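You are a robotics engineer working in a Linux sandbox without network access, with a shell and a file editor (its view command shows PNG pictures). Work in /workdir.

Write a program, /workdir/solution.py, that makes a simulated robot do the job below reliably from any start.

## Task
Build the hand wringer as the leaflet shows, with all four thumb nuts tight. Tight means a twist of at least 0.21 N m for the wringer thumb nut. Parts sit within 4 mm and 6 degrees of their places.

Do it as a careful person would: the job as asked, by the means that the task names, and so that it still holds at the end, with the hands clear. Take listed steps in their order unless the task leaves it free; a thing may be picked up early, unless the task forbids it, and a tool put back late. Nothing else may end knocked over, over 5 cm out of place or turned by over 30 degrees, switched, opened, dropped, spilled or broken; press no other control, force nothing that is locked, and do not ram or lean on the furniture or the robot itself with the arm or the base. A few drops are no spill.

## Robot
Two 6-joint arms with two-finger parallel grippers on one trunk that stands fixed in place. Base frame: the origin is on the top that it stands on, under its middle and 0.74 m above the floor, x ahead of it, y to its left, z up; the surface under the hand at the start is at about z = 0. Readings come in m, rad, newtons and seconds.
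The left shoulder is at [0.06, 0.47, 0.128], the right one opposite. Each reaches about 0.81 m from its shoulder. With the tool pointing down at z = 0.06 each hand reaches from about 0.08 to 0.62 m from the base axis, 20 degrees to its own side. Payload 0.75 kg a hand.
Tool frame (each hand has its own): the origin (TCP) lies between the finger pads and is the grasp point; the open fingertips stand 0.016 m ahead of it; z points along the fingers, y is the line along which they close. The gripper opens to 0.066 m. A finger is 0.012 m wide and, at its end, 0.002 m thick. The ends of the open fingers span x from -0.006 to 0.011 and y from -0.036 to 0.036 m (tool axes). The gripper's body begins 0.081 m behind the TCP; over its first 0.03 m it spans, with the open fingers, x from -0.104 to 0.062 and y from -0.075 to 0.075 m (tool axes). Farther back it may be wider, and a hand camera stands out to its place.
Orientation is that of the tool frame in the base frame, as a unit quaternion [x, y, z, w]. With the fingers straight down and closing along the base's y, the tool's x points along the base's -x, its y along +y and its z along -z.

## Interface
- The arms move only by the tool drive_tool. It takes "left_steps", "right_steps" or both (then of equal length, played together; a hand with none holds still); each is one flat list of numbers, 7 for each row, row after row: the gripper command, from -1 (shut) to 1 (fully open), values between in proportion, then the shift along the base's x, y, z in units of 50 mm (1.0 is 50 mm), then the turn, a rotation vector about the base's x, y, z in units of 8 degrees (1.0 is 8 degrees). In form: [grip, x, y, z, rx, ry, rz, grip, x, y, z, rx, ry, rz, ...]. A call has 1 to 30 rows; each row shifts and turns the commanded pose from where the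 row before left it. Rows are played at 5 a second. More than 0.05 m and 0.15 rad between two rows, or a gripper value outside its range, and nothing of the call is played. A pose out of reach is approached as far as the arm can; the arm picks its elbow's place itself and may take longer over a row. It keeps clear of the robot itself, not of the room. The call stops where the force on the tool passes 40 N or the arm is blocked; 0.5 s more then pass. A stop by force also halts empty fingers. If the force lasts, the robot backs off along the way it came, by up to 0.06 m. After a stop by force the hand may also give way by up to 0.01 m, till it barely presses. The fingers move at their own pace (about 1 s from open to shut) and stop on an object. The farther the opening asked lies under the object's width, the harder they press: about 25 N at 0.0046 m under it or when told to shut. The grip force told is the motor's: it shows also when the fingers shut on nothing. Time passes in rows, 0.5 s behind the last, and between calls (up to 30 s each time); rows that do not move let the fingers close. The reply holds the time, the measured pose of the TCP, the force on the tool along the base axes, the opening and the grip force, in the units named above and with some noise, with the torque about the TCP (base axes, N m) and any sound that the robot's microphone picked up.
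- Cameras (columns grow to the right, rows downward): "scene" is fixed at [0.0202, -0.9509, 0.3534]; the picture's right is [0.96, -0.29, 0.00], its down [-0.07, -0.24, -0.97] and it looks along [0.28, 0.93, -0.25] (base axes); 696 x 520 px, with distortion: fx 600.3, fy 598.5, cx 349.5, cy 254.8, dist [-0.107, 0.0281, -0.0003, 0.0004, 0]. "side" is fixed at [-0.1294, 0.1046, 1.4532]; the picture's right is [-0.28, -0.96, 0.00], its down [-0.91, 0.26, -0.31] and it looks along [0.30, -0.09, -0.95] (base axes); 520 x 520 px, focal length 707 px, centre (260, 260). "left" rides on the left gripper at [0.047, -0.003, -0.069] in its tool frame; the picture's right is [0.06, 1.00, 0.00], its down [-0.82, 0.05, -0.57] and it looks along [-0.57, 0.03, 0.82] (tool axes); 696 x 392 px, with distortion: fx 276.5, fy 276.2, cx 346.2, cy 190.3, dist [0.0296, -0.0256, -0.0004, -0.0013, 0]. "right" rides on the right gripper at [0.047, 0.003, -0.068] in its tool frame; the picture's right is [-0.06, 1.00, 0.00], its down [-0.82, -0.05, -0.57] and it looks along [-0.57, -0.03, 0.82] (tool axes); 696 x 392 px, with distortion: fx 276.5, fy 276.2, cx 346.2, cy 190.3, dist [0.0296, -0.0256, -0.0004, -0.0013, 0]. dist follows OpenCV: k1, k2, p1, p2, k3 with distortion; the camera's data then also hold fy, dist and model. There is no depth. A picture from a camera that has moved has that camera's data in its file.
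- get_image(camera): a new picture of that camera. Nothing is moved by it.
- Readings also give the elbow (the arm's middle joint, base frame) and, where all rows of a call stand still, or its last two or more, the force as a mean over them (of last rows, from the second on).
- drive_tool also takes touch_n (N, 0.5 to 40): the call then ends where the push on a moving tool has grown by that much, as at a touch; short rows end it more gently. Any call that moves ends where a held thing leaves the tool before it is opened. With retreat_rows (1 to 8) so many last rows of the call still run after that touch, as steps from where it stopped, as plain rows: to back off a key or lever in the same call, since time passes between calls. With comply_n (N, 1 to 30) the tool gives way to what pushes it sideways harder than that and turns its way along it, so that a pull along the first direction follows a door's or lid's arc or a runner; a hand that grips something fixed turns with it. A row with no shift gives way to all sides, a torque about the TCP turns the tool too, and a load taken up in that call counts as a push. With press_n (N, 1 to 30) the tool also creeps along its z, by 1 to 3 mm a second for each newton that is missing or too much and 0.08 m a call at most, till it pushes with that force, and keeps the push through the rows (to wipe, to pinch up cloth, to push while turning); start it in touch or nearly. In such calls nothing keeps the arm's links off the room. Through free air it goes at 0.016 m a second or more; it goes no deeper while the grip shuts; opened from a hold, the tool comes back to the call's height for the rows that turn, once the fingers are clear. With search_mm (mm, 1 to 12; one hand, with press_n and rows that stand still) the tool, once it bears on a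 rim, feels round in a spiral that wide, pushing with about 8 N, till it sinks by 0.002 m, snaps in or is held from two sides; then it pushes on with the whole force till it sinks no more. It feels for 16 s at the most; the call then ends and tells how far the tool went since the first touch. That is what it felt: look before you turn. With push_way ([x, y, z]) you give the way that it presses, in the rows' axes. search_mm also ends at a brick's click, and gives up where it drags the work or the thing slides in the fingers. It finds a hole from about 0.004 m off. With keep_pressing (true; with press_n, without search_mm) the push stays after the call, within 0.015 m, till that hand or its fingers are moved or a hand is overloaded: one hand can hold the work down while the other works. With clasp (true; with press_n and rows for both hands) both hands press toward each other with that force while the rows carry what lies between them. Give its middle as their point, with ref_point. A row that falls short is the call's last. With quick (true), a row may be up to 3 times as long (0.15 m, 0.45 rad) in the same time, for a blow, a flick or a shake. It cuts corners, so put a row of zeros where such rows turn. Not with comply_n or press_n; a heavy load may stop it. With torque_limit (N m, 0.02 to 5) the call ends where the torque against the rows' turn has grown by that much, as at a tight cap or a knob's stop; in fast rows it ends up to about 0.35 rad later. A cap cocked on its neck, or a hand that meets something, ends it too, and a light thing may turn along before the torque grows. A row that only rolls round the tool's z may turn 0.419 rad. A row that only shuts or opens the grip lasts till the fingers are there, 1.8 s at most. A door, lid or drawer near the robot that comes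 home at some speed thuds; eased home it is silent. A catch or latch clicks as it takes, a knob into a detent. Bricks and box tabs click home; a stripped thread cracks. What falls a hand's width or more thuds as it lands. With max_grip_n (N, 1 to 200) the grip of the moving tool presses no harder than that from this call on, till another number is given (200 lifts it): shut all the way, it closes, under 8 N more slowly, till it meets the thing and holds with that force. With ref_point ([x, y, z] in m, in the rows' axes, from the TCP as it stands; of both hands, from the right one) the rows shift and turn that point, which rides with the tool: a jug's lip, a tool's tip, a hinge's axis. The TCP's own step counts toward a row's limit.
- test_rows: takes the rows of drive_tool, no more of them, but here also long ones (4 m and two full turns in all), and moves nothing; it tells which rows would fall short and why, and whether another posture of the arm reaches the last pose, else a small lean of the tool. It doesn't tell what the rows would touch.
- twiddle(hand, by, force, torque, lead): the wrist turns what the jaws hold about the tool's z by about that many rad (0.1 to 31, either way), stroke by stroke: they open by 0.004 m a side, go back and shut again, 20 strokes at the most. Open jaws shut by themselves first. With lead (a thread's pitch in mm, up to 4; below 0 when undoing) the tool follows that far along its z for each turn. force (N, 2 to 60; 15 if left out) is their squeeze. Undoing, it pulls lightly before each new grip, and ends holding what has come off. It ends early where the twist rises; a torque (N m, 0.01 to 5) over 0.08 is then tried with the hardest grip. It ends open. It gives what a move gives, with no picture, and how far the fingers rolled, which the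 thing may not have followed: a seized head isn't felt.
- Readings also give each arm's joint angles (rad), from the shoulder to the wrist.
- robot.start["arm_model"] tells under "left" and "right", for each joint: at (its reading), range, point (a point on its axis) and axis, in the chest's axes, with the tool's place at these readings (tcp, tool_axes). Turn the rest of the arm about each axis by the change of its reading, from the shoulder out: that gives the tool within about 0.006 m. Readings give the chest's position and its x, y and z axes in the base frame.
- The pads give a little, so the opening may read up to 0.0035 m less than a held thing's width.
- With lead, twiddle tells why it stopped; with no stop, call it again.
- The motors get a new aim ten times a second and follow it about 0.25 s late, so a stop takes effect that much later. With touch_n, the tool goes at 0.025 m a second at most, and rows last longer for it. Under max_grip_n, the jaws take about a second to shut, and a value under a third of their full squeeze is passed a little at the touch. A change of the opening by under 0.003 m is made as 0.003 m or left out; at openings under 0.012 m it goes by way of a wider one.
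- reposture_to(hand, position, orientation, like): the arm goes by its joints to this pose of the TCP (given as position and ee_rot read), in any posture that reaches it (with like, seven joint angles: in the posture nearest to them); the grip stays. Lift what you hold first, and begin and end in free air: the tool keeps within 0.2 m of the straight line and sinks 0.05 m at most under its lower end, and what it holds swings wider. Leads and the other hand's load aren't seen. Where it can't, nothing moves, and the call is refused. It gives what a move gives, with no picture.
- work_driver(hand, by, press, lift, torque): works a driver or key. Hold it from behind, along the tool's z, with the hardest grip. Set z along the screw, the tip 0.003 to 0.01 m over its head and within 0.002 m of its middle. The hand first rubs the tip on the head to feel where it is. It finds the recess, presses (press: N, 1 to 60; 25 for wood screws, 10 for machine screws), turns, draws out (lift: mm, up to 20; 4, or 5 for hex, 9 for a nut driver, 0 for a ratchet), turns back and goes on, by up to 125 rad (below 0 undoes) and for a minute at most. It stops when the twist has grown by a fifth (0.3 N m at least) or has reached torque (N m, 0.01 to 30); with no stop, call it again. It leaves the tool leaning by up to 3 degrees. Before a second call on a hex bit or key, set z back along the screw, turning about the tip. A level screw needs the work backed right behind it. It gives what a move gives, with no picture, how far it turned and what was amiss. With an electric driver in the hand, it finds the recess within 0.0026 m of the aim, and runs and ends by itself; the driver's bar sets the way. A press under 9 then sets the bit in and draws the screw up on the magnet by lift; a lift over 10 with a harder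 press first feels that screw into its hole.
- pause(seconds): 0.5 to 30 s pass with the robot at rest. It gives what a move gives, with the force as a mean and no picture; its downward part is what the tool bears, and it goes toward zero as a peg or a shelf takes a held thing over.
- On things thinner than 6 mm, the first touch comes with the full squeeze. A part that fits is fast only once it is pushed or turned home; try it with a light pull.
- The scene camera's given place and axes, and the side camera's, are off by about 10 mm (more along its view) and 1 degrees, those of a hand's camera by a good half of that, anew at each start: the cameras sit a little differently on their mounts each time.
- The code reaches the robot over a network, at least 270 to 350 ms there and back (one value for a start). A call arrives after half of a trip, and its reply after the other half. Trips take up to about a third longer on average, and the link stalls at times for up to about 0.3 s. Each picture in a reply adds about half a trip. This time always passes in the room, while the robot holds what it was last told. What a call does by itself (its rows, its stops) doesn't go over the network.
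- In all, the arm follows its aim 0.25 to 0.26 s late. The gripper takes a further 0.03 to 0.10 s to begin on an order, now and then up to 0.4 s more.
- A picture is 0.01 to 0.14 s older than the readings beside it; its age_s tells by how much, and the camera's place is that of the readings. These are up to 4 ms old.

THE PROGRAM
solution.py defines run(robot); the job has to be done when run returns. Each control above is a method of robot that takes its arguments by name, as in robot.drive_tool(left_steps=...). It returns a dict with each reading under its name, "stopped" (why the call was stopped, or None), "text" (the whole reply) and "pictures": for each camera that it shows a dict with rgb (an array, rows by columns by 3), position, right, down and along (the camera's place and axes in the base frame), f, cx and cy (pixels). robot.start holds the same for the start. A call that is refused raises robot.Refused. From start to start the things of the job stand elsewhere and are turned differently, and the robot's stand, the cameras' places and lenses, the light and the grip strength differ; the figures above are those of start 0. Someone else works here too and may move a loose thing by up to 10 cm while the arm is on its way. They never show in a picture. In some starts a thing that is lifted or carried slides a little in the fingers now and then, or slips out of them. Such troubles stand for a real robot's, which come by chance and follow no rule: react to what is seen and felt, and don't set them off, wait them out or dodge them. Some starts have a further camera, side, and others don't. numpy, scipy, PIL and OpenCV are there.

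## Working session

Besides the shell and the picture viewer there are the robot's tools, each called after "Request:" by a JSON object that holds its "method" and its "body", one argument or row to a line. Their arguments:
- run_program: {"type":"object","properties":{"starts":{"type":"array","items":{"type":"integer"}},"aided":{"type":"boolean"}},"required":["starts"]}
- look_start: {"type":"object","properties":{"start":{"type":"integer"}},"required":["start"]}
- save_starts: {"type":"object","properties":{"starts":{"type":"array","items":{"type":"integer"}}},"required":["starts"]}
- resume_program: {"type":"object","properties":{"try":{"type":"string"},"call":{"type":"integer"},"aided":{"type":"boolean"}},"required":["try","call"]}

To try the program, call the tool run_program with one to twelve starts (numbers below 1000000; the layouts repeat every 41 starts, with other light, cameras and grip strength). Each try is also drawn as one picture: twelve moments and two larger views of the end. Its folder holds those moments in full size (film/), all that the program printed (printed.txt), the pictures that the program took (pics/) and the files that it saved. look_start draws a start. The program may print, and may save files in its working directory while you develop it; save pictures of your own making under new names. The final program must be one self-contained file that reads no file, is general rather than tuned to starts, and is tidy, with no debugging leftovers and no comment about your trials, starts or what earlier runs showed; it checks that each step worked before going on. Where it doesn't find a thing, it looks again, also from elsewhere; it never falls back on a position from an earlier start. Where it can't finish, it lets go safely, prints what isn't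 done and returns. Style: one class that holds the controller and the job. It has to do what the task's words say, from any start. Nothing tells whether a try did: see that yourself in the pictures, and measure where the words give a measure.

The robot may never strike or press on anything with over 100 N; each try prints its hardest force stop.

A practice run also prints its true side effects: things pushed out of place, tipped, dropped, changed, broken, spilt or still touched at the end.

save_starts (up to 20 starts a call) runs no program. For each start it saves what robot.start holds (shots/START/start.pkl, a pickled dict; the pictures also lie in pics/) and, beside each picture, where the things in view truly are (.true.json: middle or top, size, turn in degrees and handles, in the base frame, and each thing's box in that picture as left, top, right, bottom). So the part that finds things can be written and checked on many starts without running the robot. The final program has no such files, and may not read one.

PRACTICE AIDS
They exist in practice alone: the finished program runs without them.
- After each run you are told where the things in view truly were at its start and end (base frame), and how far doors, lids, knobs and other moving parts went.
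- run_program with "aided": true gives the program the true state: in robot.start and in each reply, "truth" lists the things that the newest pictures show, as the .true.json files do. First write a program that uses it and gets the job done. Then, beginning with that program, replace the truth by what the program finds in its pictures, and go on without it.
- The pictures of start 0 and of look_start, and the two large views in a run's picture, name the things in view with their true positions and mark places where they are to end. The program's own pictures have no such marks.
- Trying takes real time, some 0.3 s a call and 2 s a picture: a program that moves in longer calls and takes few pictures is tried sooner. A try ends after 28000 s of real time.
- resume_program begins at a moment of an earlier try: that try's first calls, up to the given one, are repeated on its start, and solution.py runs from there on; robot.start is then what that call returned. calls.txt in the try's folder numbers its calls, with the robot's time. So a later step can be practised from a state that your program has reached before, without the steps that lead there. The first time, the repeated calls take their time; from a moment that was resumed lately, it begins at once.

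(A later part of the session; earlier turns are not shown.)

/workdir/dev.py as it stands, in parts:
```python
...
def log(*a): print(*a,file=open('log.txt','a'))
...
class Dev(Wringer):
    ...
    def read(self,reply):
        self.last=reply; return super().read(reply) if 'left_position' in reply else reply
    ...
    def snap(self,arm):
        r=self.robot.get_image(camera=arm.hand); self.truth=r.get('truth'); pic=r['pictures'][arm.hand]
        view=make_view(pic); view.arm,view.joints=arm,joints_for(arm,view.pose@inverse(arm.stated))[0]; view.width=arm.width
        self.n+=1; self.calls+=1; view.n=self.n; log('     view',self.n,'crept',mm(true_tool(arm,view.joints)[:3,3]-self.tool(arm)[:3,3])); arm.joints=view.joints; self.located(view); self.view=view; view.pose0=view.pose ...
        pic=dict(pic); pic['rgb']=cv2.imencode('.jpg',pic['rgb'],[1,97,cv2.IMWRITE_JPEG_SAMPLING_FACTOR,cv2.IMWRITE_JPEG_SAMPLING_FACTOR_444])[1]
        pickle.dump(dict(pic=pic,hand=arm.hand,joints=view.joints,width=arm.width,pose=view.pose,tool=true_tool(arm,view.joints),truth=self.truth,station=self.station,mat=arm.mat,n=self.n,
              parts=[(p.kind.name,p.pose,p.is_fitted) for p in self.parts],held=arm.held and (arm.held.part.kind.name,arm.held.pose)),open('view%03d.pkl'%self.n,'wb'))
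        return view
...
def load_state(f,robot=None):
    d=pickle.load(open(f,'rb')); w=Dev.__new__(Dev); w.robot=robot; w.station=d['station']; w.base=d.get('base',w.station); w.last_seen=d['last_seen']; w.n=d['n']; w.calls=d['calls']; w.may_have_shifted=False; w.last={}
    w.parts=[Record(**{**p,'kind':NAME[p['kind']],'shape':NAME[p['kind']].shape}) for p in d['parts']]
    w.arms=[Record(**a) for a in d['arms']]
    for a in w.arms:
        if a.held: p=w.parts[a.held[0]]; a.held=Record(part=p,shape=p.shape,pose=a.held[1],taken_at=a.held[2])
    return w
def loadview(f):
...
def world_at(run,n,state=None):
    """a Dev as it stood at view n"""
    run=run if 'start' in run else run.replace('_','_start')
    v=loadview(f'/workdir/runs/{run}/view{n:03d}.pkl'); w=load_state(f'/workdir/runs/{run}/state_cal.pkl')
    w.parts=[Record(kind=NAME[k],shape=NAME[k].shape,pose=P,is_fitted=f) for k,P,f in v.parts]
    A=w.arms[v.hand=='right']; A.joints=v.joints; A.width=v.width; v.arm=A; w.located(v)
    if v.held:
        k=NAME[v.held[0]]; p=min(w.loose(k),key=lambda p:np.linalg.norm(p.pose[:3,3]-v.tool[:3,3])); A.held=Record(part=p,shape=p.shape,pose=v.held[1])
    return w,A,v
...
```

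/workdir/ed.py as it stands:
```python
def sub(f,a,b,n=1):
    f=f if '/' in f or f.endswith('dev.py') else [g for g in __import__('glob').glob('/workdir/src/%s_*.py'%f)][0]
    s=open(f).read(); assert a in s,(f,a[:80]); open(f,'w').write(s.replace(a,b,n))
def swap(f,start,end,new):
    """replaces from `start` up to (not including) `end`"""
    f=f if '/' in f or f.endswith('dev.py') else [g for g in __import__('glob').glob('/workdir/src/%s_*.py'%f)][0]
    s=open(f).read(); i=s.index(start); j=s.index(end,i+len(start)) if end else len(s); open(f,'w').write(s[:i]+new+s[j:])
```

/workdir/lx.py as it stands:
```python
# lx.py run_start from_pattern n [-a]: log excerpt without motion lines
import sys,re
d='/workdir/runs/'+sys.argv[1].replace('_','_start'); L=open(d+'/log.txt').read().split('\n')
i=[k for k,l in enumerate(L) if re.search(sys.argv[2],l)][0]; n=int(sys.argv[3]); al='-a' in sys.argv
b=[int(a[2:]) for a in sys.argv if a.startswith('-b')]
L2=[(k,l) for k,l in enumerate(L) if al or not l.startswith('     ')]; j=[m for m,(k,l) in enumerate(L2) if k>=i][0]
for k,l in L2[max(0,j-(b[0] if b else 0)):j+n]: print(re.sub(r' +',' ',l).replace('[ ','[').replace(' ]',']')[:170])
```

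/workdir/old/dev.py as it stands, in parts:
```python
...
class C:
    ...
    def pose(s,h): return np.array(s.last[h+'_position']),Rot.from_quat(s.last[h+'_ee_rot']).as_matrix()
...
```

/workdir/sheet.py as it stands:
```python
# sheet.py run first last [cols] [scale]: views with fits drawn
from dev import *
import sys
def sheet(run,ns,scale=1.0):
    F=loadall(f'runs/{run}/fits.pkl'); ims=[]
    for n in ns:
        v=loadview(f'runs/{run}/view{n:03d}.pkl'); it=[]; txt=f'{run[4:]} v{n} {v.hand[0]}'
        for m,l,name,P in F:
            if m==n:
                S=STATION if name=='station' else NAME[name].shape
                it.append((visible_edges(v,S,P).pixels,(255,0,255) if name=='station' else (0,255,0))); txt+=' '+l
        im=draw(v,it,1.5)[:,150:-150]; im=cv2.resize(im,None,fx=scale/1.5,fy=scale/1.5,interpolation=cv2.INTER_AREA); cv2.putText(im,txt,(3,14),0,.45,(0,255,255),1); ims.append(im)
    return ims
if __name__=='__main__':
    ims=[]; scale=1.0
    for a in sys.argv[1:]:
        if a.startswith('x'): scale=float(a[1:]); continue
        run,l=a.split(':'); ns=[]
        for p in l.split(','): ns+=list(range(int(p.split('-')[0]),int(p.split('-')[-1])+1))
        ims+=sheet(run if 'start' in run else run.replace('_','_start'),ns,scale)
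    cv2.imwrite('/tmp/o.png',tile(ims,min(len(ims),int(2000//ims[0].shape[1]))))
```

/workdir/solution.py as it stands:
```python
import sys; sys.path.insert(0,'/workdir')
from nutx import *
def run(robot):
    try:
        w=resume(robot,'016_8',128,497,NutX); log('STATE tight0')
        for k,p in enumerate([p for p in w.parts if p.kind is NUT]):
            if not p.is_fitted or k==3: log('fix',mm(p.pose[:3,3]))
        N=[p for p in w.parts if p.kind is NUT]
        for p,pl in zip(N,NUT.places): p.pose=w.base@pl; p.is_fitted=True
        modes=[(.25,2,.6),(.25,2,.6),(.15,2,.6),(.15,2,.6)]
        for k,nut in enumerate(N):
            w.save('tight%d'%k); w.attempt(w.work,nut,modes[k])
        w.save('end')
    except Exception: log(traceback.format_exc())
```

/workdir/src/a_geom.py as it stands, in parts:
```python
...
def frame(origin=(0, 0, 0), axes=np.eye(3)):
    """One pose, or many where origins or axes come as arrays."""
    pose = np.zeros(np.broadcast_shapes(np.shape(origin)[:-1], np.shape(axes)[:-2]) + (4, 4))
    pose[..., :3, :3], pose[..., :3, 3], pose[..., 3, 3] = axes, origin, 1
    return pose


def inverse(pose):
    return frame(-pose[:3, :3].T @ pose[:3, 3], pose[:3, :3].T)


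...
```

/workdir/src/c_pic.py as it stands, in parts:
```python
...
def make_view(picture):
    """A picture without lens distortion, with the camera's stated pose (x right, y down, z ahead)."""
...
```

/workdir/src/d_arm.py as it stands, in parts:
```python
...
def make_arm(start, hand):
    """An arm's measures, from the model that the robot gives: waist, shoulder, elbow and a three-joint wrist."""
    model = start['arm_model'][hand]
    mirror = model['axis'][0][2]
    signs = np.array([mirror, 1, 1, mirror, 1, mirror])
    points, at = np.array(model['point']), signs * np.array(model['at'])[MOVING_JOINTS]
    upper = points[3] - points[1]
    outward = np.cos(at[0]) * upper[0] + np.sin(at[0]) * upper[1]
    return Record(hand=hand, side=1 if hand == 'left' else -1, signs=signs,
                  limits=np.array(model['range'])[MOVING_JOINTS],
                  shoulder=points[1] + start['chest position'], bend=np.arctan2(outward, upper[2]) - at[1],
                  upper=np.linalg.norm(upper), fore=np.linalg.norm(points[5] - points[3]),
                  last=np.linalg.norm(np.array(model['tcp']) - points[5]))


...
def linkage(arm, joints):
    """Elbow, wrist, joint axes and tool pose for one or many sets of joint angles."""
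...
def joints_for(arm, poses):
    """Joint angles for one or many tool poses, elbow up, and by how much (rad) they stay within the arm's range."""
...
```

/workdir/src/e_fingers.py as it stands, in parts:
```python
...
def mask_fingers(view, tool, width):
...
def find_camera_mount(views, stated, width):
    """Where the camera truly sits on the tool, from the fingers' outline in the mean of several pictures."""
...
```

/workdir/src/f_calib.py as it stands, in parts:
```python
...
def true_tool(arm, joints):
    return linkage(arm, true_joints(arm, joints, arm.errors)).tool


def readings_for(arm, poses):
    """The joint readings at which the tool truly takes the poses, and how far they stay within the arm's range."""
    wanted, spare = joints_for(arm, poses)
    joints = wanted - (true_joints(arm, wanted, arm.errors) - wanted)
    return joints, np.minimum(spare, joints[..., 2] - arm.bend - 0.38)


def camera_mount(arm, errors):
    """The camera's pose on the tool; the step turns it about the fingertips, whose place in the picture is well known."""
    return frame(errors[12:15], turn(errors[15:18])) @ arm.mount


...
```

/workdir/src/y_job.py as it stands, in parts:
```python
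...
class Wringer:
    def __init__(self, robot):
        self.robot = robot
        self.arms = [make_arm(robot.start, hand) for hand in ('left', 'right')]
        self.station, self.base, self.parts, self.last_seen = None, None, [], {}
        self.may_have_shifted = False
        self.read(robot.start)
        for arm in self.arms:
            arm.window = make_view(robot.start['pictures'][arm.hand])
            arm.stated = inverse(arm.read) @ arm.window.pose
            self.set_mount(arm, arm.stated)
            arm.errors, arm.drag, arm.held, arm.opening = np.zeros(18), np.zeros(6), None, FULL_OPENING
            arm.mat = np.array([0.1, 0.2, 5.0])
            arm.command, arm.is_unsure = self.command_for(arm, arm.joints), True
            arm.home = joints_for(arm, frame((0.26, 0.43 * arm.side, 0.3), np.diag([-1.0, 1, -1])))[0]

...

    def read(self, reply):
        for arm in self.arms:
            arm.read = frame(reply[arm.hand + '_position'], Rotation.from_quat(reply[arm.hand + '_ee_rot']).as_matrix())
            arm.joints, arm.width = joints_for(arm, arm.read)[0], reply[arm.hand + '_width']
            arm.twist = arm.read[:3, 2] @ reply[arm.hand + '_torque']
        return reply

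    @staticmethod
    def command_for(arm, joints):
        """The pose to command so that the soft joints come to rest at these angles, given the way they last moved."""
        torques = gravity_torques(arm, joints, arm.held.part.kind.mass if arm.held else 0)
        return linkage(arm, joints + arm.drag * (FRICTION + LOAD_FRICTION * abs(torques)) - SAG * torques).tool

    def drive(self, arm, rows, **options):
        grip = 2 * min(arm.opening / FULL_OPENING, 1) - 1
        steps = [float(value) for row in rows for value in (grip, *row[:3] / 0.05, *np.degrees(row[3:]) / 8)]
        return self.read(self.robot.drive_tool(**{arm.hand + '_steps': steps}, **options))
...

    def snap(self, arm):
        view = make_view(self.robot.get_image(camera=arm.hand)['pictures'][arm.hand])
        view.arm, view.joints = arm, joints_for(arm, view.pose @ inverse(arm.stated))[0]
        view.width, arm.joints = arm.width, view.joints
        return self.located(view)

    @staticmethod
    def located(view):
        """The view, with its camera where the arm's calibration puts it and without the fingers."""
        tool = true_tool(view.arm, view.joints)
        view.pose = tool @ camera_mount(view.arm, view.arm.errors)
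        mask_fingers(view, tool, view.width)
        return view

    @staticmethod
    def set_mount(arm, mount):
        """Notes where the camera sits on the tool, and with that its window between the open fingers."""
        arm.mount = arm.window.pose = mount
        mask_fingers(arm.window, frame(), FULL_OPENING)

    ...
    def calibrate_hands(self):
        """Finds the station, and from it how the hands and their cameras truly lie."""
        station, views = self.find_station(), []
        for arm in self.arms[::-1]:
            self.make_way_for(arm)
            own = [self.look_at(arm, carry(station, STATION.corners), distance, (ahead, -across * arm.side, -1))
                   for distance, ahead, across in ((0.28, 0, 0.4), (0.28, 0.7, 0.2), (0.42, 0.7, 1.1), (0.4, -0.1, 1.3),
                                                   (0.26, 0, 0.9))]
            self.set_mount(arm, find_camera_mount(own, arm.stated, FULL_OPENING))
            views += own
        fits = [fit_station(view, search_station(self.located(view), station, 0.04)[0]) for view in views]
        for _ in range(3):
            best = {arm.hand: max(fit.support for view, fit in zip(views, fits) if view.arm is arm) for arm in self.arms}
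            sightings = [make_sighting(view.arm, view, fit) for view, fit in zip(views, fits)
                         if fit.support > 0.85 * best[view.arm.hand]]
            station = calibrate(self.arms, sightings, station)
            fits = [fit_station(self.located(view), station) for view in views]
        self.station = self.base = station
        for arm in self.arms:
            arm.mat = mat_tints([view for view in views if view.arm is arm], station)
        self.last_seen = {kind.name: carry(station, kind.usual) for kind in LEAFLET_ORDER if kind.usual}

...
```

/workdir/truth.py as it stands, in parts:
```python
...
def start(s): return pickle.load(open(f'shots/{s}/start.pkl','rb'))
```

```bash
cd /workdir && cp -r src src_017 && cat > tmp_a.py <<'E'
from ed import *
sub('f',"def camera_mount(arm, errors):",'''def find_bias(views):
    """Where the pictures' data have the camera on the tool, and by how much the readings of position lie off these data."""
    slopes = np.concatenate([np.c_[view.reading[:3, :3], np.eye(3)] for view in views] + [0.3 * np.eye(6)[3:]])
    offsets = np.concatenate([view.stated[:3, 3] - view.reading[:3, 3] for view in views] + [np.zeros(3)])
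    return np.split(np.linalg.lstsq(slopes, offsets, rcond=None)[0], 2)


def camera_mount(arm, errors):''')
sub('f',"""    return joints, np.minimum(spare, joints[..., 2] - arm.bend - 0.38)""",
"""    within = np.minimum(joints - arm.limits[:, 0], arm.limits[:, 1] - joints).min(-1) - 0.03
    return joints, np.min([spare, within, joints[..., 2] - arm.bend - 0.38], axis=0)""")
sub('y',"""            arm.window = make_view(robot.start['pictures'][arm.hand])
            arm.stated = inverse(arm.read) @ arm.window.pose
""","""            arm.window = make_view(robot.start['pictures'][arm.hand])
            arm.window.stated, arm.window.reading = arm.window.pose, arm.read
            arm.stated = inverse(arm.read) @ arm.window.stated
""")
sub('y',"""            arm.read = frame(reply[arm.hand + '_position'], Rotation.from_quat(reply[arm.hand + '_ee_rot']).as_matrix())
            arm.joints, arm.width = joints_for(arm, arm.read)[0], reply[arm.hand + '_width']
            arm.twist = arm.read[:3, 2] @ reply[arm.hand + '_torque']
""","""            arm.read = frame(arm.bias + reply[arm.hand + '_position'], Rotation.from_quat(reply[arm.hand + '_ee_rot']).as_matrix())
            arm.joints = joints_for(arm, arm.read)[0]
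            arm.width, arm.squeeze = reply[arm.hand + '_width'], reply[arm.hand + '_finger_force']
""")
sub('d',"signs=signs,\n","signs=signs, bias=np.zeros(3),\n")
swap('y',"    def snap(self, arm):","    @staticmethod\n    def set_mount",'''    def snap(self, arm):
        view = make_view(self.robot.get_image(camera=arm.hand)['pictures'][arm.hand])
        view.arm, view.stated, view.reading, view.width = arm, view.pose, arm.read, arm.width
        arm.joints = self.located(view).joints
        return view

    @staticmethod
    def located(view):
        """The view, with its camera where the arm's calibration puts it and without the fingers."""
        view.joints = joints_for(view.arm, view.stated @ inverse(view.arm.stated))[0]
        tool = true_tool(view.arm, view.joints)
        view.pose = tool @ camera_mount(view.arm, view.arm.errors)
        mask_fingers(view, tool, view.width)
        return view

''')
sub('y',"""            self.set_mount(arm, find_camera_mount(own, arm.stated, FULL_OPENING))
""","""            arm.stated[:3, 3], arm.bias = find_bias([arm.window, *own])
            self.set_mount(arm, find_camera_mount(own, arm.stated, FULL_OPENING))
""")
sub('y',"self.set_mount(arm, arm.stated)","self.set_mount(arm, arm.stated.copy())")
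sub('/workdir/dev.py',"view.arm,view.joints=arm,joints_for(arm,view.pose@inverse(arm.stated))[0]; view.width=arm.width","view.arm,view.stated,view.reading,view.width=arm,view.pose,arm.read,arm.width; self.located(view)")
sub('/workdir/dev.py',"arm.joints=view.joints; self.located(view); self.view","arm.joints=view.joints; self.view")
sub('/workdir/dev.py',"v.arm=A; w.located(v)","v.arm=A; v.stated=linkage(A,v.joints).tool@A.stated; w.located(v)")
sub('/workdir/dev.py',"    for a in w.arms:\n        if a.held: p=","    for a in w.arms:\n        a.bias=getattr(a,'bias',np.zeros(3))\n        if a.held: p=")
E
python tmp_a.py; cat > u12.py <<'E'
import re,glob,numpy as np,collections
D=collections.defaultdict(list)
for d in sorted(glob.glob('runs/016_*')):
    kind=None
    for l in open(d+'/log.txt'):
        if l.startswith('STATE'): kind=re.sub(r'\d','',l.split()[1])
        m=re.match(r'  lowered True \[(.*)\] \[(.*)\]',l)
        if m: last=np.array((m[1]+' '+m[2]).split(),float)
        m=re.match(r'  inplace v(\d+) (\w+) (\S+) share (\S+) \[(.*?)\] \[(.*?)\] ?(T\[(.*)\] t(\d+))?',l)
        if m and m[8]: D[kind].append((d[14:],m[1],last[2],np.hypot(*last[3:5]),float(m[8].split()[2]),int(m[9]),float(m[5].split()[2]),float(m[3]),float(m[4])))
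for k,v in D.items():
    print(k,len(v)); A=np.array([x[2:] for x in v])
    for n,c in zip(('lowz','lowtilt','Tz','Ttilt','fitz','supp','share'),A.T): print('   ',n,np.percentile(c,[0,10,50,90,100]).round(2))
    print('    odd',[x for x in v if abs(x[4])>2 or x[2]>3.5 or x[7]<.5])
E
python u12.py
```

```text
drip 15
    lowz [-2.4  -0.18  1.9   4.7   6.6 ]
    lowtilt [0.1  0.12 0.4  0.53 0.67]
    Tz [-0.1 -0.1 -0.1  1.9  1.9]
    Ttilt [0. 0. 0. 4. 4.]
    fitz [-2.6  -1.64  0.7   1.3   1.5 ]
    supp [0.28 0.32 0.56 0.6  0.63]
    share [0.7  0.8  0.93 0.99 1.  ]
    odd [('1', '30', np.float64(6.6), np.float64(0.223606797749979), 1.9, 4, 1.1, 0.33, 0.93), ('1', '34', np.float64(3.1), np.float64(0.4), 1.9, 4, 0.7, 0.28, 0.93), ('10', '30', np.float64(3.8), np.float64(0.41231056256176607), 1.9, 4, 1.2, 0.32, 0.97), ('2', '32', np.float64(0.7), np.float64(0.4), 1.9, 3, 0.7, 0.44, 0.97), ('23', '30', np.float64(5.3), np.float64(0.1414213562373095), -0.1, 0, -2.6, 0.63, 0.76)]
drive 11
    lowz [0.8 0.9 1.5 2.4 2.4]
    lowtilt [0.1  0.2  0.4  0.81 0.98]
    Tz [-0.2 -0.2 -0.2 -0.2 -0.2]
    Ttilt [11. 11. 11. 34. 34.]
    fitz [-1.2 -0.9 -0.8  0.3  0.6]
    supp [0.56 0.56 0.63 0.68 0.74]
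    share [0.84 0.84 0.86 0.89 0.89]
    odd []
tall 22
    lowz [-1.   -0.7   0.65  1.2   1.7 ]
    lowtilt [0.   0.1  0.34 0.51 0.78]
    Tz [-0.3 -0.3 -0.3 -0.3 -0.3]
    Ttilt [0. 0. 0. 0. 0.]
    fitz [-0.3  -0.28  0.2   0.6   0.7 ]
    supp [0.73 0.74 0.78 0.83 0.84]
    share [0.67 0.69 0.72 0.75 0.78]
    odd []
pressure 11
    lowz [0.6 0.7 1.  2.6 4.7]
    lowtilt [0.28 0.3  0.5  0.64 0.67]
    Tz [-0.3 -0.3 -0.3 -0.2 -0.2]
    Ttilt [ 2.  4. 11. 11. 25.]
    fitz [-1.1 -0.8 -0.1  0.7  2.2]
    supp [0.37 0.44 0.66 0.78 0.78]
    share [0.91 0.93 0.95 0.99 1.  ]
    odd [('1', '64', np.float64(2.6), np.float64(0.6708203932499369), -0.2, 11, -0.7, 0.44, 0.96), ('6', '59', np.float64(4.7), np.float64(0.4), -0.3, 11, 0.3, 0.74, 0.93), ('8', '52', np.float64(0.6), np.float64(0.5), -0.2, 11, -0.1, 0.37, 0.95)]
short 22
    lowz [-1.1  -0.59  0.2   5.48  7.  ]
    lowtilt [0.   0.14 0.26 0.63 0.81]
    Tz [0.2 0.2 0.2 4.7 5.2]
    Ttilt [0.  0.  0.  3.6 4. ]
    fitz [-0.6  -0.3   0.1   1.41  2.1 ]
    supp [0.72 0.75 0.82 0.87 0.9 ]
    share [0.32 0.35 0.61 0.68 0.75]
    odd [('14', '70', np.float64(7.0), np.float64(0.8062257748298549), 5.2, 4, 2.1, 0.72, 0.75), ('5', '107', np.float64(5.9), np.float64(0.6403124237432849), 5.2, 4, 1.6, 0.83, 0.33), ('6', '78', np.float64(5.8), np.float64(0.565685424949238), 5.2, 4, 1.5, 0.75, 0.63)]
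rubber 40
    lowz [-3.   -1.7  -0.6   1.52  2.9 ]
    lowtilt [0.1  0.1  0.3  0.64 0.86]
    Tz [-120.8 -117.9    0.2    0.2    5.2]
    Ttilt [ 0.  0.  0. 61. 90.]
    fitz [-0.5  0.   0.3  0.8  1.1]
    supp [0.14 0.32 0.77 0.83 0.92]
    share [0.27 0.34 0.55 0.64 0.68]
    odd [('14', '77', np.float64(-1.4), np.float64(0.6403124237432849), -117.8, 58, 0.0, 0.28, 0.44), ('14', '131', np.float64(-1.7), np.float64(0.3), -118.8, 90, 0.1, 0.44, 0.64), ('14', '140', np.float64(-0.2), np.float64(0.223606797749979), 0.2, 0, 0.0, 0.4, 0.54), ('14', '145', np.float64(2.6), np.float64(0.6403124237432849), 5.2, 2, 0.5, 0.7, 0.48), ('5', '112', np.float64(-1.7), np.float64(0.447213595499958), -118.8, 90, -0.0, 0.32, 0.27), ('5', '127', np.float64(-3.0), np.float64(0.7615773105863908), -118.8, 90, 0.2, 0.31, 0.6), ('5', '168', np.float64(-0.3), np.float64(0.41231056256176607), 0.2, 0, 0.0, 0.14, 0.54), ('9', '75', np.float64(1.7), np.float64(0.3), -120.8, 88, -0.1, 0.18, 0.62)]
yoke 7
    lowz [-2.   -1.28  0.4   1.28  1.4 ]
    lowtilt [0.22 0.27 0.36 0.54 0.61]
    Tz [0.4 0.4 0.4 0.4 0.4]
    Ttilt [0. 0. 0. 0. 0.]
    fitz [-0.9  -0.54 -0.3  -0.16 -0.1 ]
    supp [0.66 0.67 0.71 0.73 0.75]
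    share [0.8  0.8  0.82 0.84 0.84]
    odd []
thumb 28
    lowz [-1.2  -0.73 -0.15  1.49  2.5 ]
    lowtilt [0.1  0.1  0.32 0.52 0.63]
    Tz [0. 0. 0. 0. 0.]
    Ttilt [0. 0. 0. 0. 0.]
    fitz [-0.8  -0.33  0.25  1.18  2.3 ]
    supp [0.7  0.73 0.78 0.85 0.88]
    share [0.86 0.89 0.92 0.93 0.96]
    odd []
```

```bash
cd /workdir && sed -n 40,170p src/c_pic.py; sed -n '/^def fit_held/,/^def [a-z]/p' src/k_find.py
```

```text
def sample(image, pixels):
    flat = np.asarray(pixels, np.float32).reshape(-1, 2)
    padded = np.zeros((-(-len(flat) // 256) * 256 or 256, 2), np.float32)
    padded[:len(flat)] = flat
    values = cv2.remap(image, padded.reshape(-1, 256, 2), None, cv2.INTER_LINEAR, borderMode=cv2.BORDER_REPLICATE)
    return values.reshape(len(padded), -1)[:len(flat)].reshape(np.shape(pixels)[:-1] + image.shape[2:])


def falls_on(mask, pixels):
    column, row = np.round(pixels).astype(int).T
    height, width = mask.shape
    within = (column >= 0) & (column < width) & (row >= 0) & (row < height)
    return within & mask[np.clip(row, 0, height - 1), np.clip(column, 0, width - 1)]


def is_in_sight(view, points):
    """Which points show in the picture: beside the fingers, or between them."""
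    seen, pixels = carry(inverse(view.pose), points), project(view, points)
    between = abs(carry(view.mount, seen)[:, 1]) < view.width / 2
    return (seen[:, 2] > 0.02) & (falls_on(view.usable, pixels) | between & falls_on(view.framed, pixels))


def silhouette(view, shape, pose, corner=(0, 0), size=None):
    """Which pixels the shape covers, in a window of the picture."""
    mask = np.zeros(view.usable.shape if size is None else size[::-1], np.uint8)
    for hull in shape.hulls:
        pixels = np.clip(project(view, carry(pose, hull)) - corner, -4000, 4000)
        cv2.fillConvexPoly(mask, cv2.convexHull(np.round(pixels * 8).astype(np.int32)), 1, cv2.LINE_8, 3)
    return mask


def visible_edges(view, shape, pose, covers=()):
    """The edge samples of a shape that show in a view, where other things (with shape and pose) may cover them."""
    eye = carry(inverse(pose), view.pose[:3, 3])
    points, along = edge_samples(shape, eye)
    facing = ~blocked(shape, points, eye)
    placed = carry(pose, points)
    index = np.flatnonzero(facing & is_in_sight(view, placed))
    for cover in covers:
        back = inverse(cover.pose)
        index = index[~blocked(cover.shape, carry(back, placed[index]), carry(back, view.pose[:3, 3]), 0.7 * MM)]
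    pixels = project(view, placed[index])
    run = project(view, carry(pose, points[index] + along[index] * 0.1 * MM)) - pixels
    extent = np.linalg.norm(run, axis=1) * shape.spacing / (0.1 * MM)
    return Record(index=index, points=points[index], pixels=pixels, normals=unit(run)[:, ::-1] * (1, -1),
                  weights=np.clip(extent / 4, 0.05, 1), extent=extent, share=len(index) / max(1, facing.sum()))


def crowds(edges):
    """How many edges of a shape run together at each sample, so that they count as one in the picture."""
    gaps = edges.pixels[:, None].astype(np.float32) - edges.pixels.astype(np.float32)
    across = (gaps * edges.normals[:, None]).sum(-1)
    near = (abs(across) < 1.5) * np.maximum(1 - np.sqrt((gaps ** 2).sum(-1)) / 8, 0) * (edges.normals @ edges.normals.T) ** 2
    return np.maximum(near @ np.minimum(edges.extent, 8) / 8, 1)


def contrast(change, level):
    """How marked a change of colour is at a given colour; a change of tint counts more than one of shade."""
    level = level + 12
    power = (level ** 2).sum(-1)
    shade = (change * level).sum(-1) / power
    return np.sqrt(shade ** 2 + 2.5 ** 2 * ((change - shade[..., None] * level) ** 2).sum(-1) / power), np.sqrt(power)


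def find_edges(view, edges, reach):
    """For each edge sample the three likeliest edges in the picture: their offsets along the normal and strengths."""
    offsets = np.arange(-reach - 1, reach + 1.01, 0.5)
    line = edges.pixels[:, None] + offsets[None, :, None] * edges.normals[:, None]
    aside = edges.normals[:, None, ::-1] * (1.2, -1.2)
    colours = sum(sample(view.rgb, line + k * aside) for k in (-1, 0, 1)) / 3
    strength, level = contrast(colours[:, 2:] - colours[:, :-2], colours[:, 1:-1])
    sharpness = strength * level
    before, here, after, offsets = sharpness[:, :-2], sharpness[:, 1:-1], sharpness[:, 2:], offsets[2:-2]
    peaks = np.where((here > before) & (here >= after), strength[:, 1:-1], 0)
    exact = offsets + 0.25 * (before - after) / np.minimum(before - 2 * here + after, -1e-9)
    best = np.argsort(-peaks * np.exp(-0.5 * (offsets / reach) ** 2), axis=1)[:, :3]
    strength = np.take_along_axis(peaks, best, 1)
    edges.offsets = np.where(strength > 0, np.take_along_axis(exact, best, 1), 99)
    edges.strengths = strength ** 2 / (strength ** 2 + 0.05 ** 2)
    return edges


def edge_slopes(view, edges, pose, pivot):
    """How each edge sample moves across its edge in the picture as the shape shifts, or turns about a pivot."""
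    placed = carry(pose, edges.points)
    seen = carry(inverse(view.pose), placed)
    scaled = edges.normals * view.focal / seen[:, 2:]
    slope = np.c_[scaled, -(scaled * seen[:, :2]).sum(1) / seen[:, 2]] @ view.pose[:3, :3].T
    return np.c_[slope, np.cross(placed - pivot, slope)]


def edge_misfit(view, edges, pose, spread):
    """How far each sample at this pose lies from its likeliest edge, and how much that counts."""
    moved = ((project(view, carry(pose, edges.points)) - edges.pixels) * edges.normals).sum(1)
    gaps = edges.offsets - moved[:, None]
    likely = edges.strengths / (1 + (gaps / spread) ** 2) ** 2
    pick = np.arange(len(gaps)), likely.argmax(1)
    return gaps[pick], likely[pick] * edges.weights


def firmness(shift_mm, turn_degrees, axes=np.eye(3)):
    """How firmly a pose is believed, from its likely errors along and about the given axes."""
    spread = np.r_[np.broadcast_to(shift_mm, 3) * MM, np.radians(np.broadcast_to(turn_degrees, 3))]
    basis = np.kron(np.eye(2), axes)
    return basis @ np.diag(spread ** -2.0) @ basis.T


def fit_pose(view, shape, pose, belief, covers=(), reach=6, believed=None):
    """Moves a shape till its edges lie on those of the picture, starting within reach pixels of them."""
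    believed = pose if believed is None else believed
    stages = [(r, max(0.7, r / 2.5 - 0.2)) for r in (16, 11, 8, 5, 3.5, 2.5, 2) if r <= max(reach, 2.5)]
    for width, spread in stages:
        edges = visible_edges(view, shape, pose, covers)
        if len(edges.index) < 8:
            return Record(pose=pose, firmness=np.zeros((6, 6)), support=0.0, share=0.0)
        find_edges(view, edges, width)
        for _ in range(3):
            (gaps, weights), slopes = edge_misfit(view, edges, pose, spread), edge_slopes(view, edges, pose, pose[:3, 3])
            weighted = slopes.T * weights * 0.5 / spread ** 2
            pose = nudged(pose, np.linalg.solve(weighted @ slopes + belief,
                                                weighted @ gaps + belief @ step_between(pose, believed)))
    edges.weights = edges.weights / crowds(edges)
    return Record(pose=pose, firmness=weighted @ slopes, share=edges.share,
                  support=edge_misfit(view, edges, pose, 1.5)[1].sum() / edges.weights.sum())


def fit_held(view, kind, tool, held, covers):
    """Fits a part in the fingers. The farther it would have slid or swung on the pads, the better it has to fit."""
    radius, pads, believed = radius_of(kind.shape), carry(tool, PAD), tool @ held
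    swings = np.linspace(-0.45, 0.45, 2 * int(max(0.45 * radius / (2 * MM), 4)) + 1)
    steps = np.arange(-5, 6) * 2 * MM
    slides = np.array(list(product([0] if kind.ledge else steps, [0], steps))) @ tool[:3, :3].T
    swung = np.array([frame(pads, turn(tool[:3, 1] * angle)) @ shifted(believed, -pads) for angle in swings])
    starts = likeliest(view, kind.shape, shifted(swung[:, None], slides).reshape(-1, 4, 4), believed, covers, 3)
    near, wide = (firmness((0.1 if kind.ledge else slide, 0.7, slide), np.array([1.5, swing, 1.5]) * min(1, 0.04 / radius), tool[:3, :3])
                  for slide, swing in ((0.5, 1.5), (2.5, 6)))
    fits = [fit_pose(view, kind.shape, believed, near, covers, 5)]
    fits += [fit_pose(view, kind.shape, start, wide, covers, 8) for start in (believed, *starts)]

    def merit(fit):
        slid, swung = gap_between(believed, fit.pose)
        return fit.support - 0.05 * (fit is not fits[0]) - 6 * slid - 0.002 * swung

    return max(fits, key=merit)
```

```bash
cd /workdir && python lx.py 016_2 'found' 18; python lx.py 016_2 'STATE' 3; python lx.py 016_2 'aside' 14 -b3; ls runs/016_start2/*.pkl | grep state
```

```text
 found drive roller [334. 338.3 50.2] up [0. -0. 1.]
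 found pressure roller [255.5 338.5 49.5] up [0. 0. 1.]
 found yoke [452.7 400.8 18.5] up [-0. 0. 1.]
 found drip pan [226.2 24.6 17.9] up [0. -0. 1.]
 examine v16 rubber buffer True 0.96 [1. -5.4 -0.] [45.5 -65.6 -0.]
 found rubber buffer [365.3 -117.1 18.8] up [0. -0. 1.]
 found rubber buffer [383.5 -173.6 18.8] up [0. 0. -1.]
 found thumb nut [200.5 -183.5 16.5] up [0. 0. 1.]
 found thumb nut [291.8 -110.4 16.5] up [0. -0. 1.]
 found rubber buffer [455.4 -362.9 18.7] up [0. -0. 1.]
 found rubber buffer [200.7 -345.7 18.7] up [0. -0. 1.]
 found thumb nut [271.3 -359. 19.] up [0.37 0.09 0.92]
 found thumb nut [443.1 -263.5 19.2] up [0.41 -0. 0.91]
 examine v21 short bearing block True 0.65 [2.4 -19.8 -30.8] [-55.9 -67. -68.4]
 found short bearing block [398.7 -291.3 18.6] up [-0. -0. 1.]
 found short bearing block [341.6 -378.9 18.2] up [0.16 -0.01 0.99]
 found tall bearing block [534.7 -240.2 28.] up [0.2 -0. 0.98]
 found tall bearing block [443.1 -108.8 29.] up [0. 0. 1.]
STATE cal call 24 t 44 cpu 38
 found drive roller [334. 338.3 50.2] up [0. -0. 1.]
 found pressure roller [255.5 338.5 49.5] up [0. 0. 1.]
 grip v31l 0.34 share 0.35 [-0. -0.2 0.1] [0. -0. -0.4] T[-10.1 2.9 1.8] t3
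 lowered True [1.4 -2.4 0.7] [-0.4 -0. 0.4]
 inplace v32 True 0.44 share 0.97 [1.2 0.4 0.7] [-0.4 0.7 0.3] T[-7.5 0.7 1.9] t3
NOTE aside tall
 plan tall bearing block left cost 9.42 [443.1 -108.8 29.] up [0. 0. 1.] lean 60 w20 cpu 8.4
 examine v33 tall bearing block True 0.89 [3.5 0.9 -0.8] [0.3 -0.8 -0.1]
 examine v33 rubber buffer True 0.66 [-0.9 4.7 -0.3] [-0.5 -2.8 -0.]
 examine v33 thumb nut True 0.78 [-2.5 7.3 -4.] [0.6 25.3 1.1]
 SETBACK the tall bearing block lies otherwise than it seemed
NOTE aside tall
 SETBACK no hand can get at a tall bearing block
NOTE aside tall
 SETBACK no hand can get at a tall bearing block
NOTE aside tall
 SETBACK no hand can get at a tall bearing block
NOTE aside tall
 SETBACK no hand can get at a tall bearing block
runs/016_start2/state_cal.pkl
runs/016_start2/state_drip0.pkl
```

```bash
cd /workdir && python lx.py 016_2 'STATE drip' 30; python sheet.py x1.0 016_2:29-33 016_2:13,14,15,16,17
```

```text
STATE drip0 call 53 t 158 cpu 72
 plan drip pan left cost 1.93 [226.2 24.6 17.9] up [0. -0. 1.] lean 8 w3 cpu 4.9
 examine v26 drip pan True 0.52 [1.5 -0.3 -0.5] [-0. -0.1 -0.1]
 confirm v27 drip pan True 0.44 [0. 0. 0.] [0. 0. 0.]
 grip v28l 0.38 share 0.35 [0. 0.1 0.3] [0.2 -0.2 0.1] T[-8.2 4.2 -0.2] t0
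 grip v29l 0.43 share 0.35 [0. -0.3 0.] [-0.2 -0.1 -0.] T[-9.7 4. -0.3] t0
 aim v29 [1.3 0.4 -0.3] [-0.1 0.2 -0.1] lean 8 off [-50.8 -17.3 20.]
 entry [-0.7 0.1 1.5] [-0. -0.2 0.1]
 grip v30l 0.47 share 0.35 [0. 0.1 0.2] [0. 0.1 0.2] T[-9.4 3.3 0.2] t1
 grip v31l 0.34 share 0.35 [-0. -0.2 0.1] [0. -0. -0.4] T[-10.1 2.9 1.8] t3
 lowered True [1.4 -2.4 0.7] [-0.4 -0. 0.4]
 inplace v32 True 0.44 share 0.97 [1.2 0.4 0.7] [-0.4 0.7 0.3] T[-7.5 0.7 1.9] t3
NOTE aside tall
 plan tall bearing block left cost 9.42 [443.1 -108.8 29.] up [0. 0. 1.] lean 60 w20 cpu 8.4
 examine v33 tall bearing block True 0.89 [3.5 0.9 -0.8] [0.3 -0.8 -0.1]
 examine v33 rubber buffer True 0.66 [-0.9 4.7 -0.3] [-0.5 -2.8 -0.]
 examine v33 thumb nut True 0.78 [-2.5 7.3 -4.] [0.6 25.3 1.1]
 SETBACK the tall bearing block lies otherwise than it seemed
NOTE aside tall
 SETBACK no hand can get at a tall bearing block
NOTE aside tall
 SETBACK no hand can get at a tall bearing block
NOTE aside tall
 SETBACK no hand can get at a tall bearing block
NOTE aside tall
 SETBACK no hand can get at a tall bearing block
Traceback (most recent call last):
 File "/workdir/src/y_job.py", line 580, in attempt
 return action(*arguments)
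 File "/workdir/dev.py", line 77, in move_aside
```

View /tmp/o.png

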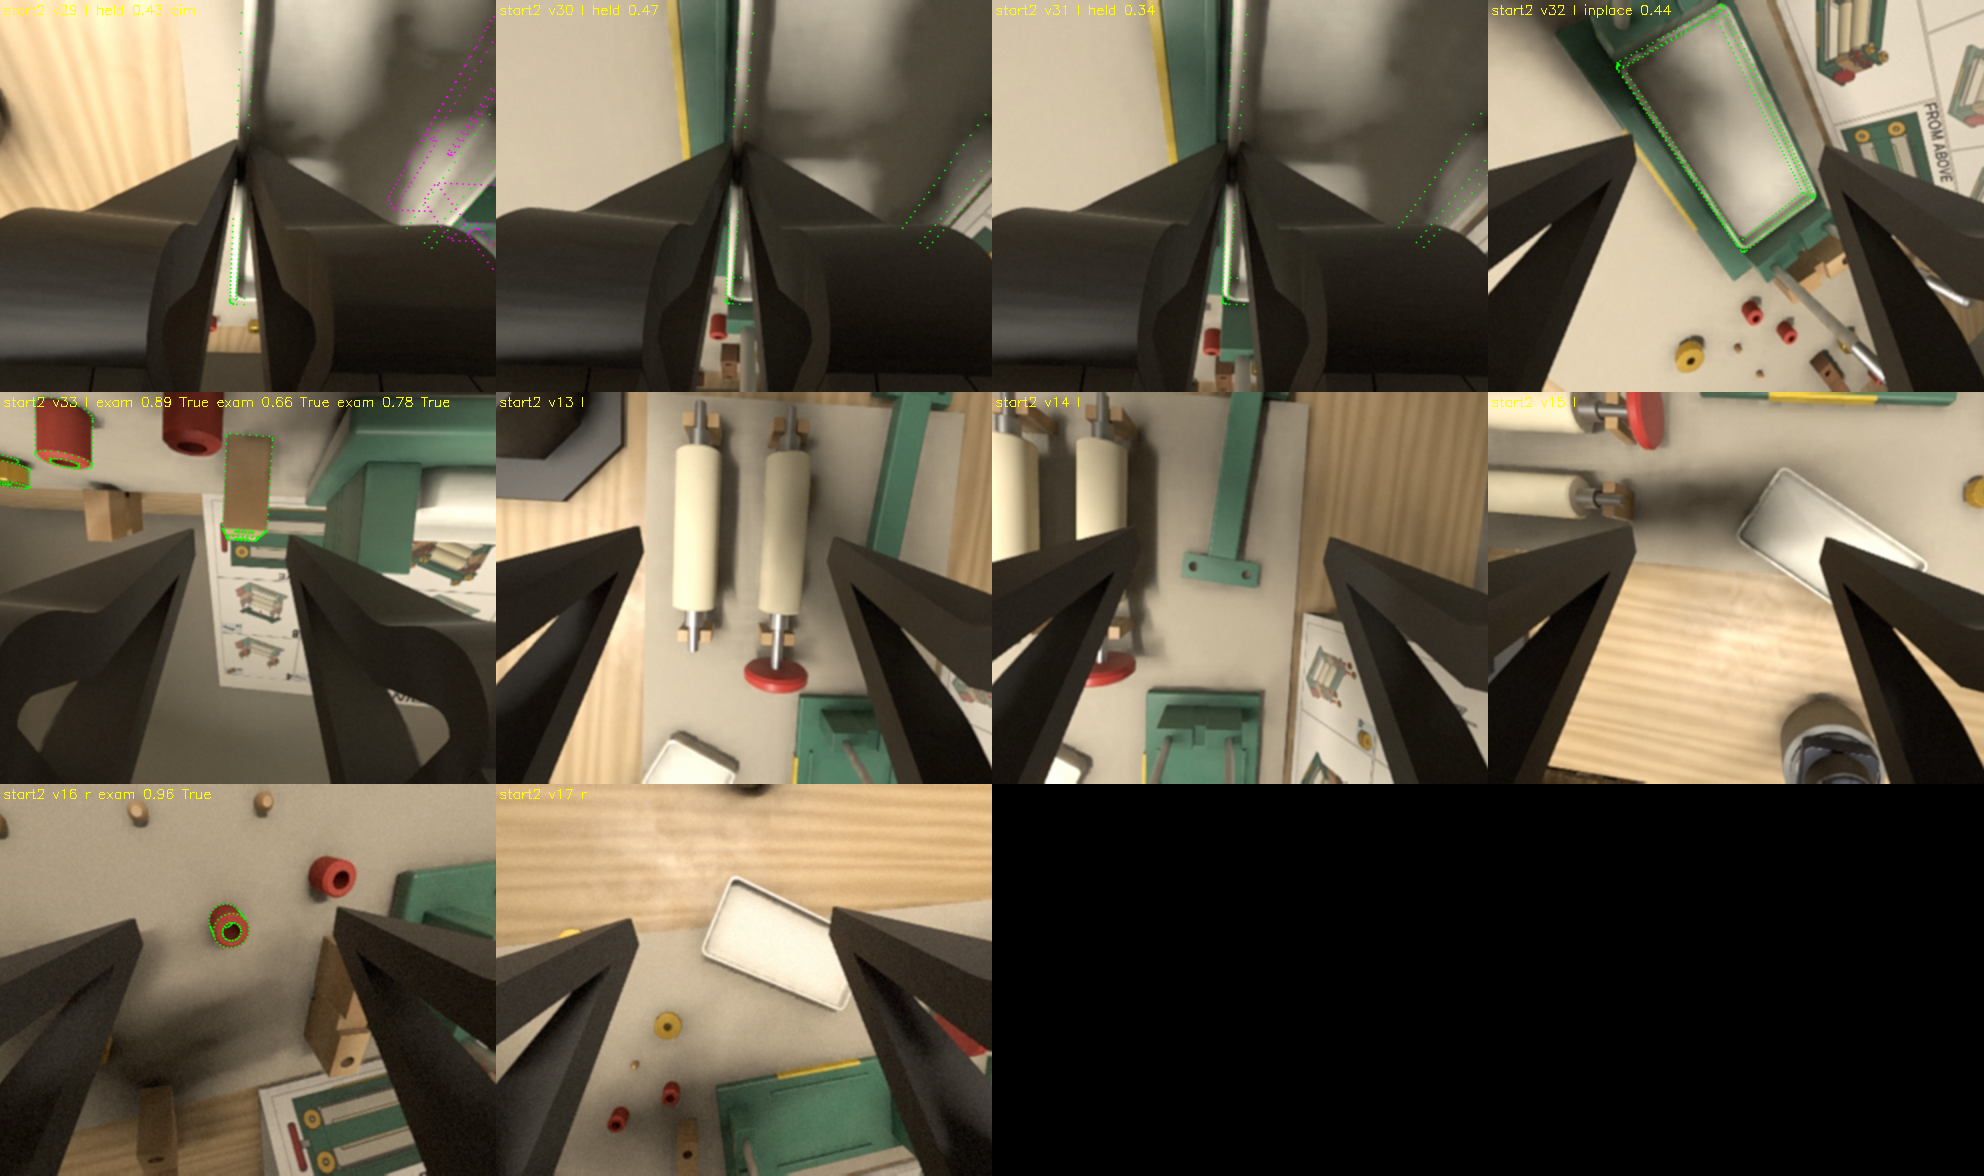

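```bash
cd /workdir && cat p1.py; cat truth.py | head -50; ls shots | wc -l; ls cache | head
```

```text
from dev import *
import sys
def dry(w,verbose=True):
    out=[]
    for kind in LEAFLET_ORDER:
        if kind is DRIVE_ROLLER:
            def aside(part):
                goals=Replay(islice(w.goals_for(part.kind,part.kind.places[-1]),1,None)); p=Wringer.choose(w,[part],goals); out.append('aside %s %.1f'%(part.kind.name.split()[0],p.cost))
                if p.cost<np.inf:
                    A=p.arm; A.held=Record(part=part,shape=part.shape,pose=inverse(p.grasp)); A.width=p.width-.002; w.put_down=lambda a,t,way: setattr(part,'pose',t); w.deliver(A,goals); A.held=None
            w.move_aside=aside; w.clear_the_wheel()
        for place in kind.places:
            if sum(p.kind is kind and p.is_fitted for p in w.parts)>list(map(str,kind.places)).index(str(place)) or not w.loose(kind): continue
            seq=''
            for step in range(5):
                t=time.process_time(); goals=Replay(w.goals_for(kind,place))
                p=Wringer.choose(w,w.loose(kind),goals)
                if p.cost==np.inf: seq+=' FAIL'; p=Record(part=w.loose(kind)[0]); p.part.pose=w.station@place; p.part.is_fitted=True; break
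                A=p.arm; A.held=Record(part=p.part,shape=p.part.shape,pose=inverse(p.grasp)); A.width=p.width-.002; res={}
                w.seat=lambda a,t,way: res.update(t=t); w.put_down=lambda a,t,way: res.update(t=t)
                l0=angle_between((p.part.pose@p.grasp)[:3,2],-Z)
                try: fin=w.deliver(A,goals)
                except Setback as e: seq+=' NODELIVER'; A.held=None; continue
                seq+=' %s%.1f(%.0f>%.0f %.0fs)'%(A.hand[0],p.cost,l0,angle_between((res['t']@p.grasp)[:3,2],-Z),time.process_time()-t)
                p.part.pose=res['t']; A.held=None
                if fin: p.part.is_fitted=True; break
            else: seq+=' LOOP'; p.part.pose=w.station@place; p.part.is_fitted=True
            out.append(kind.name.split()[0]+seq)
    return out
if __name__=='__main__':
    for f in sys.argv[1:]: print(f,' | '.join(dry(load_state(f))),flush=True)
import json,glob,pickle,numpy as np
def things(s):
    out=[]
    for f in sorted(glob.glob(f'shots/{s}/pics/*.true.json')):
        for t in json.load(open(f))['things']:
            if not any(o['name']==t['name'] and o['centre']==t['centre'] for o in out): out.append(t)
    return out
def start(s): return pickle.load(open(f'shots/{s}/start.pkl','rb'))
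42
s8.pkl
```

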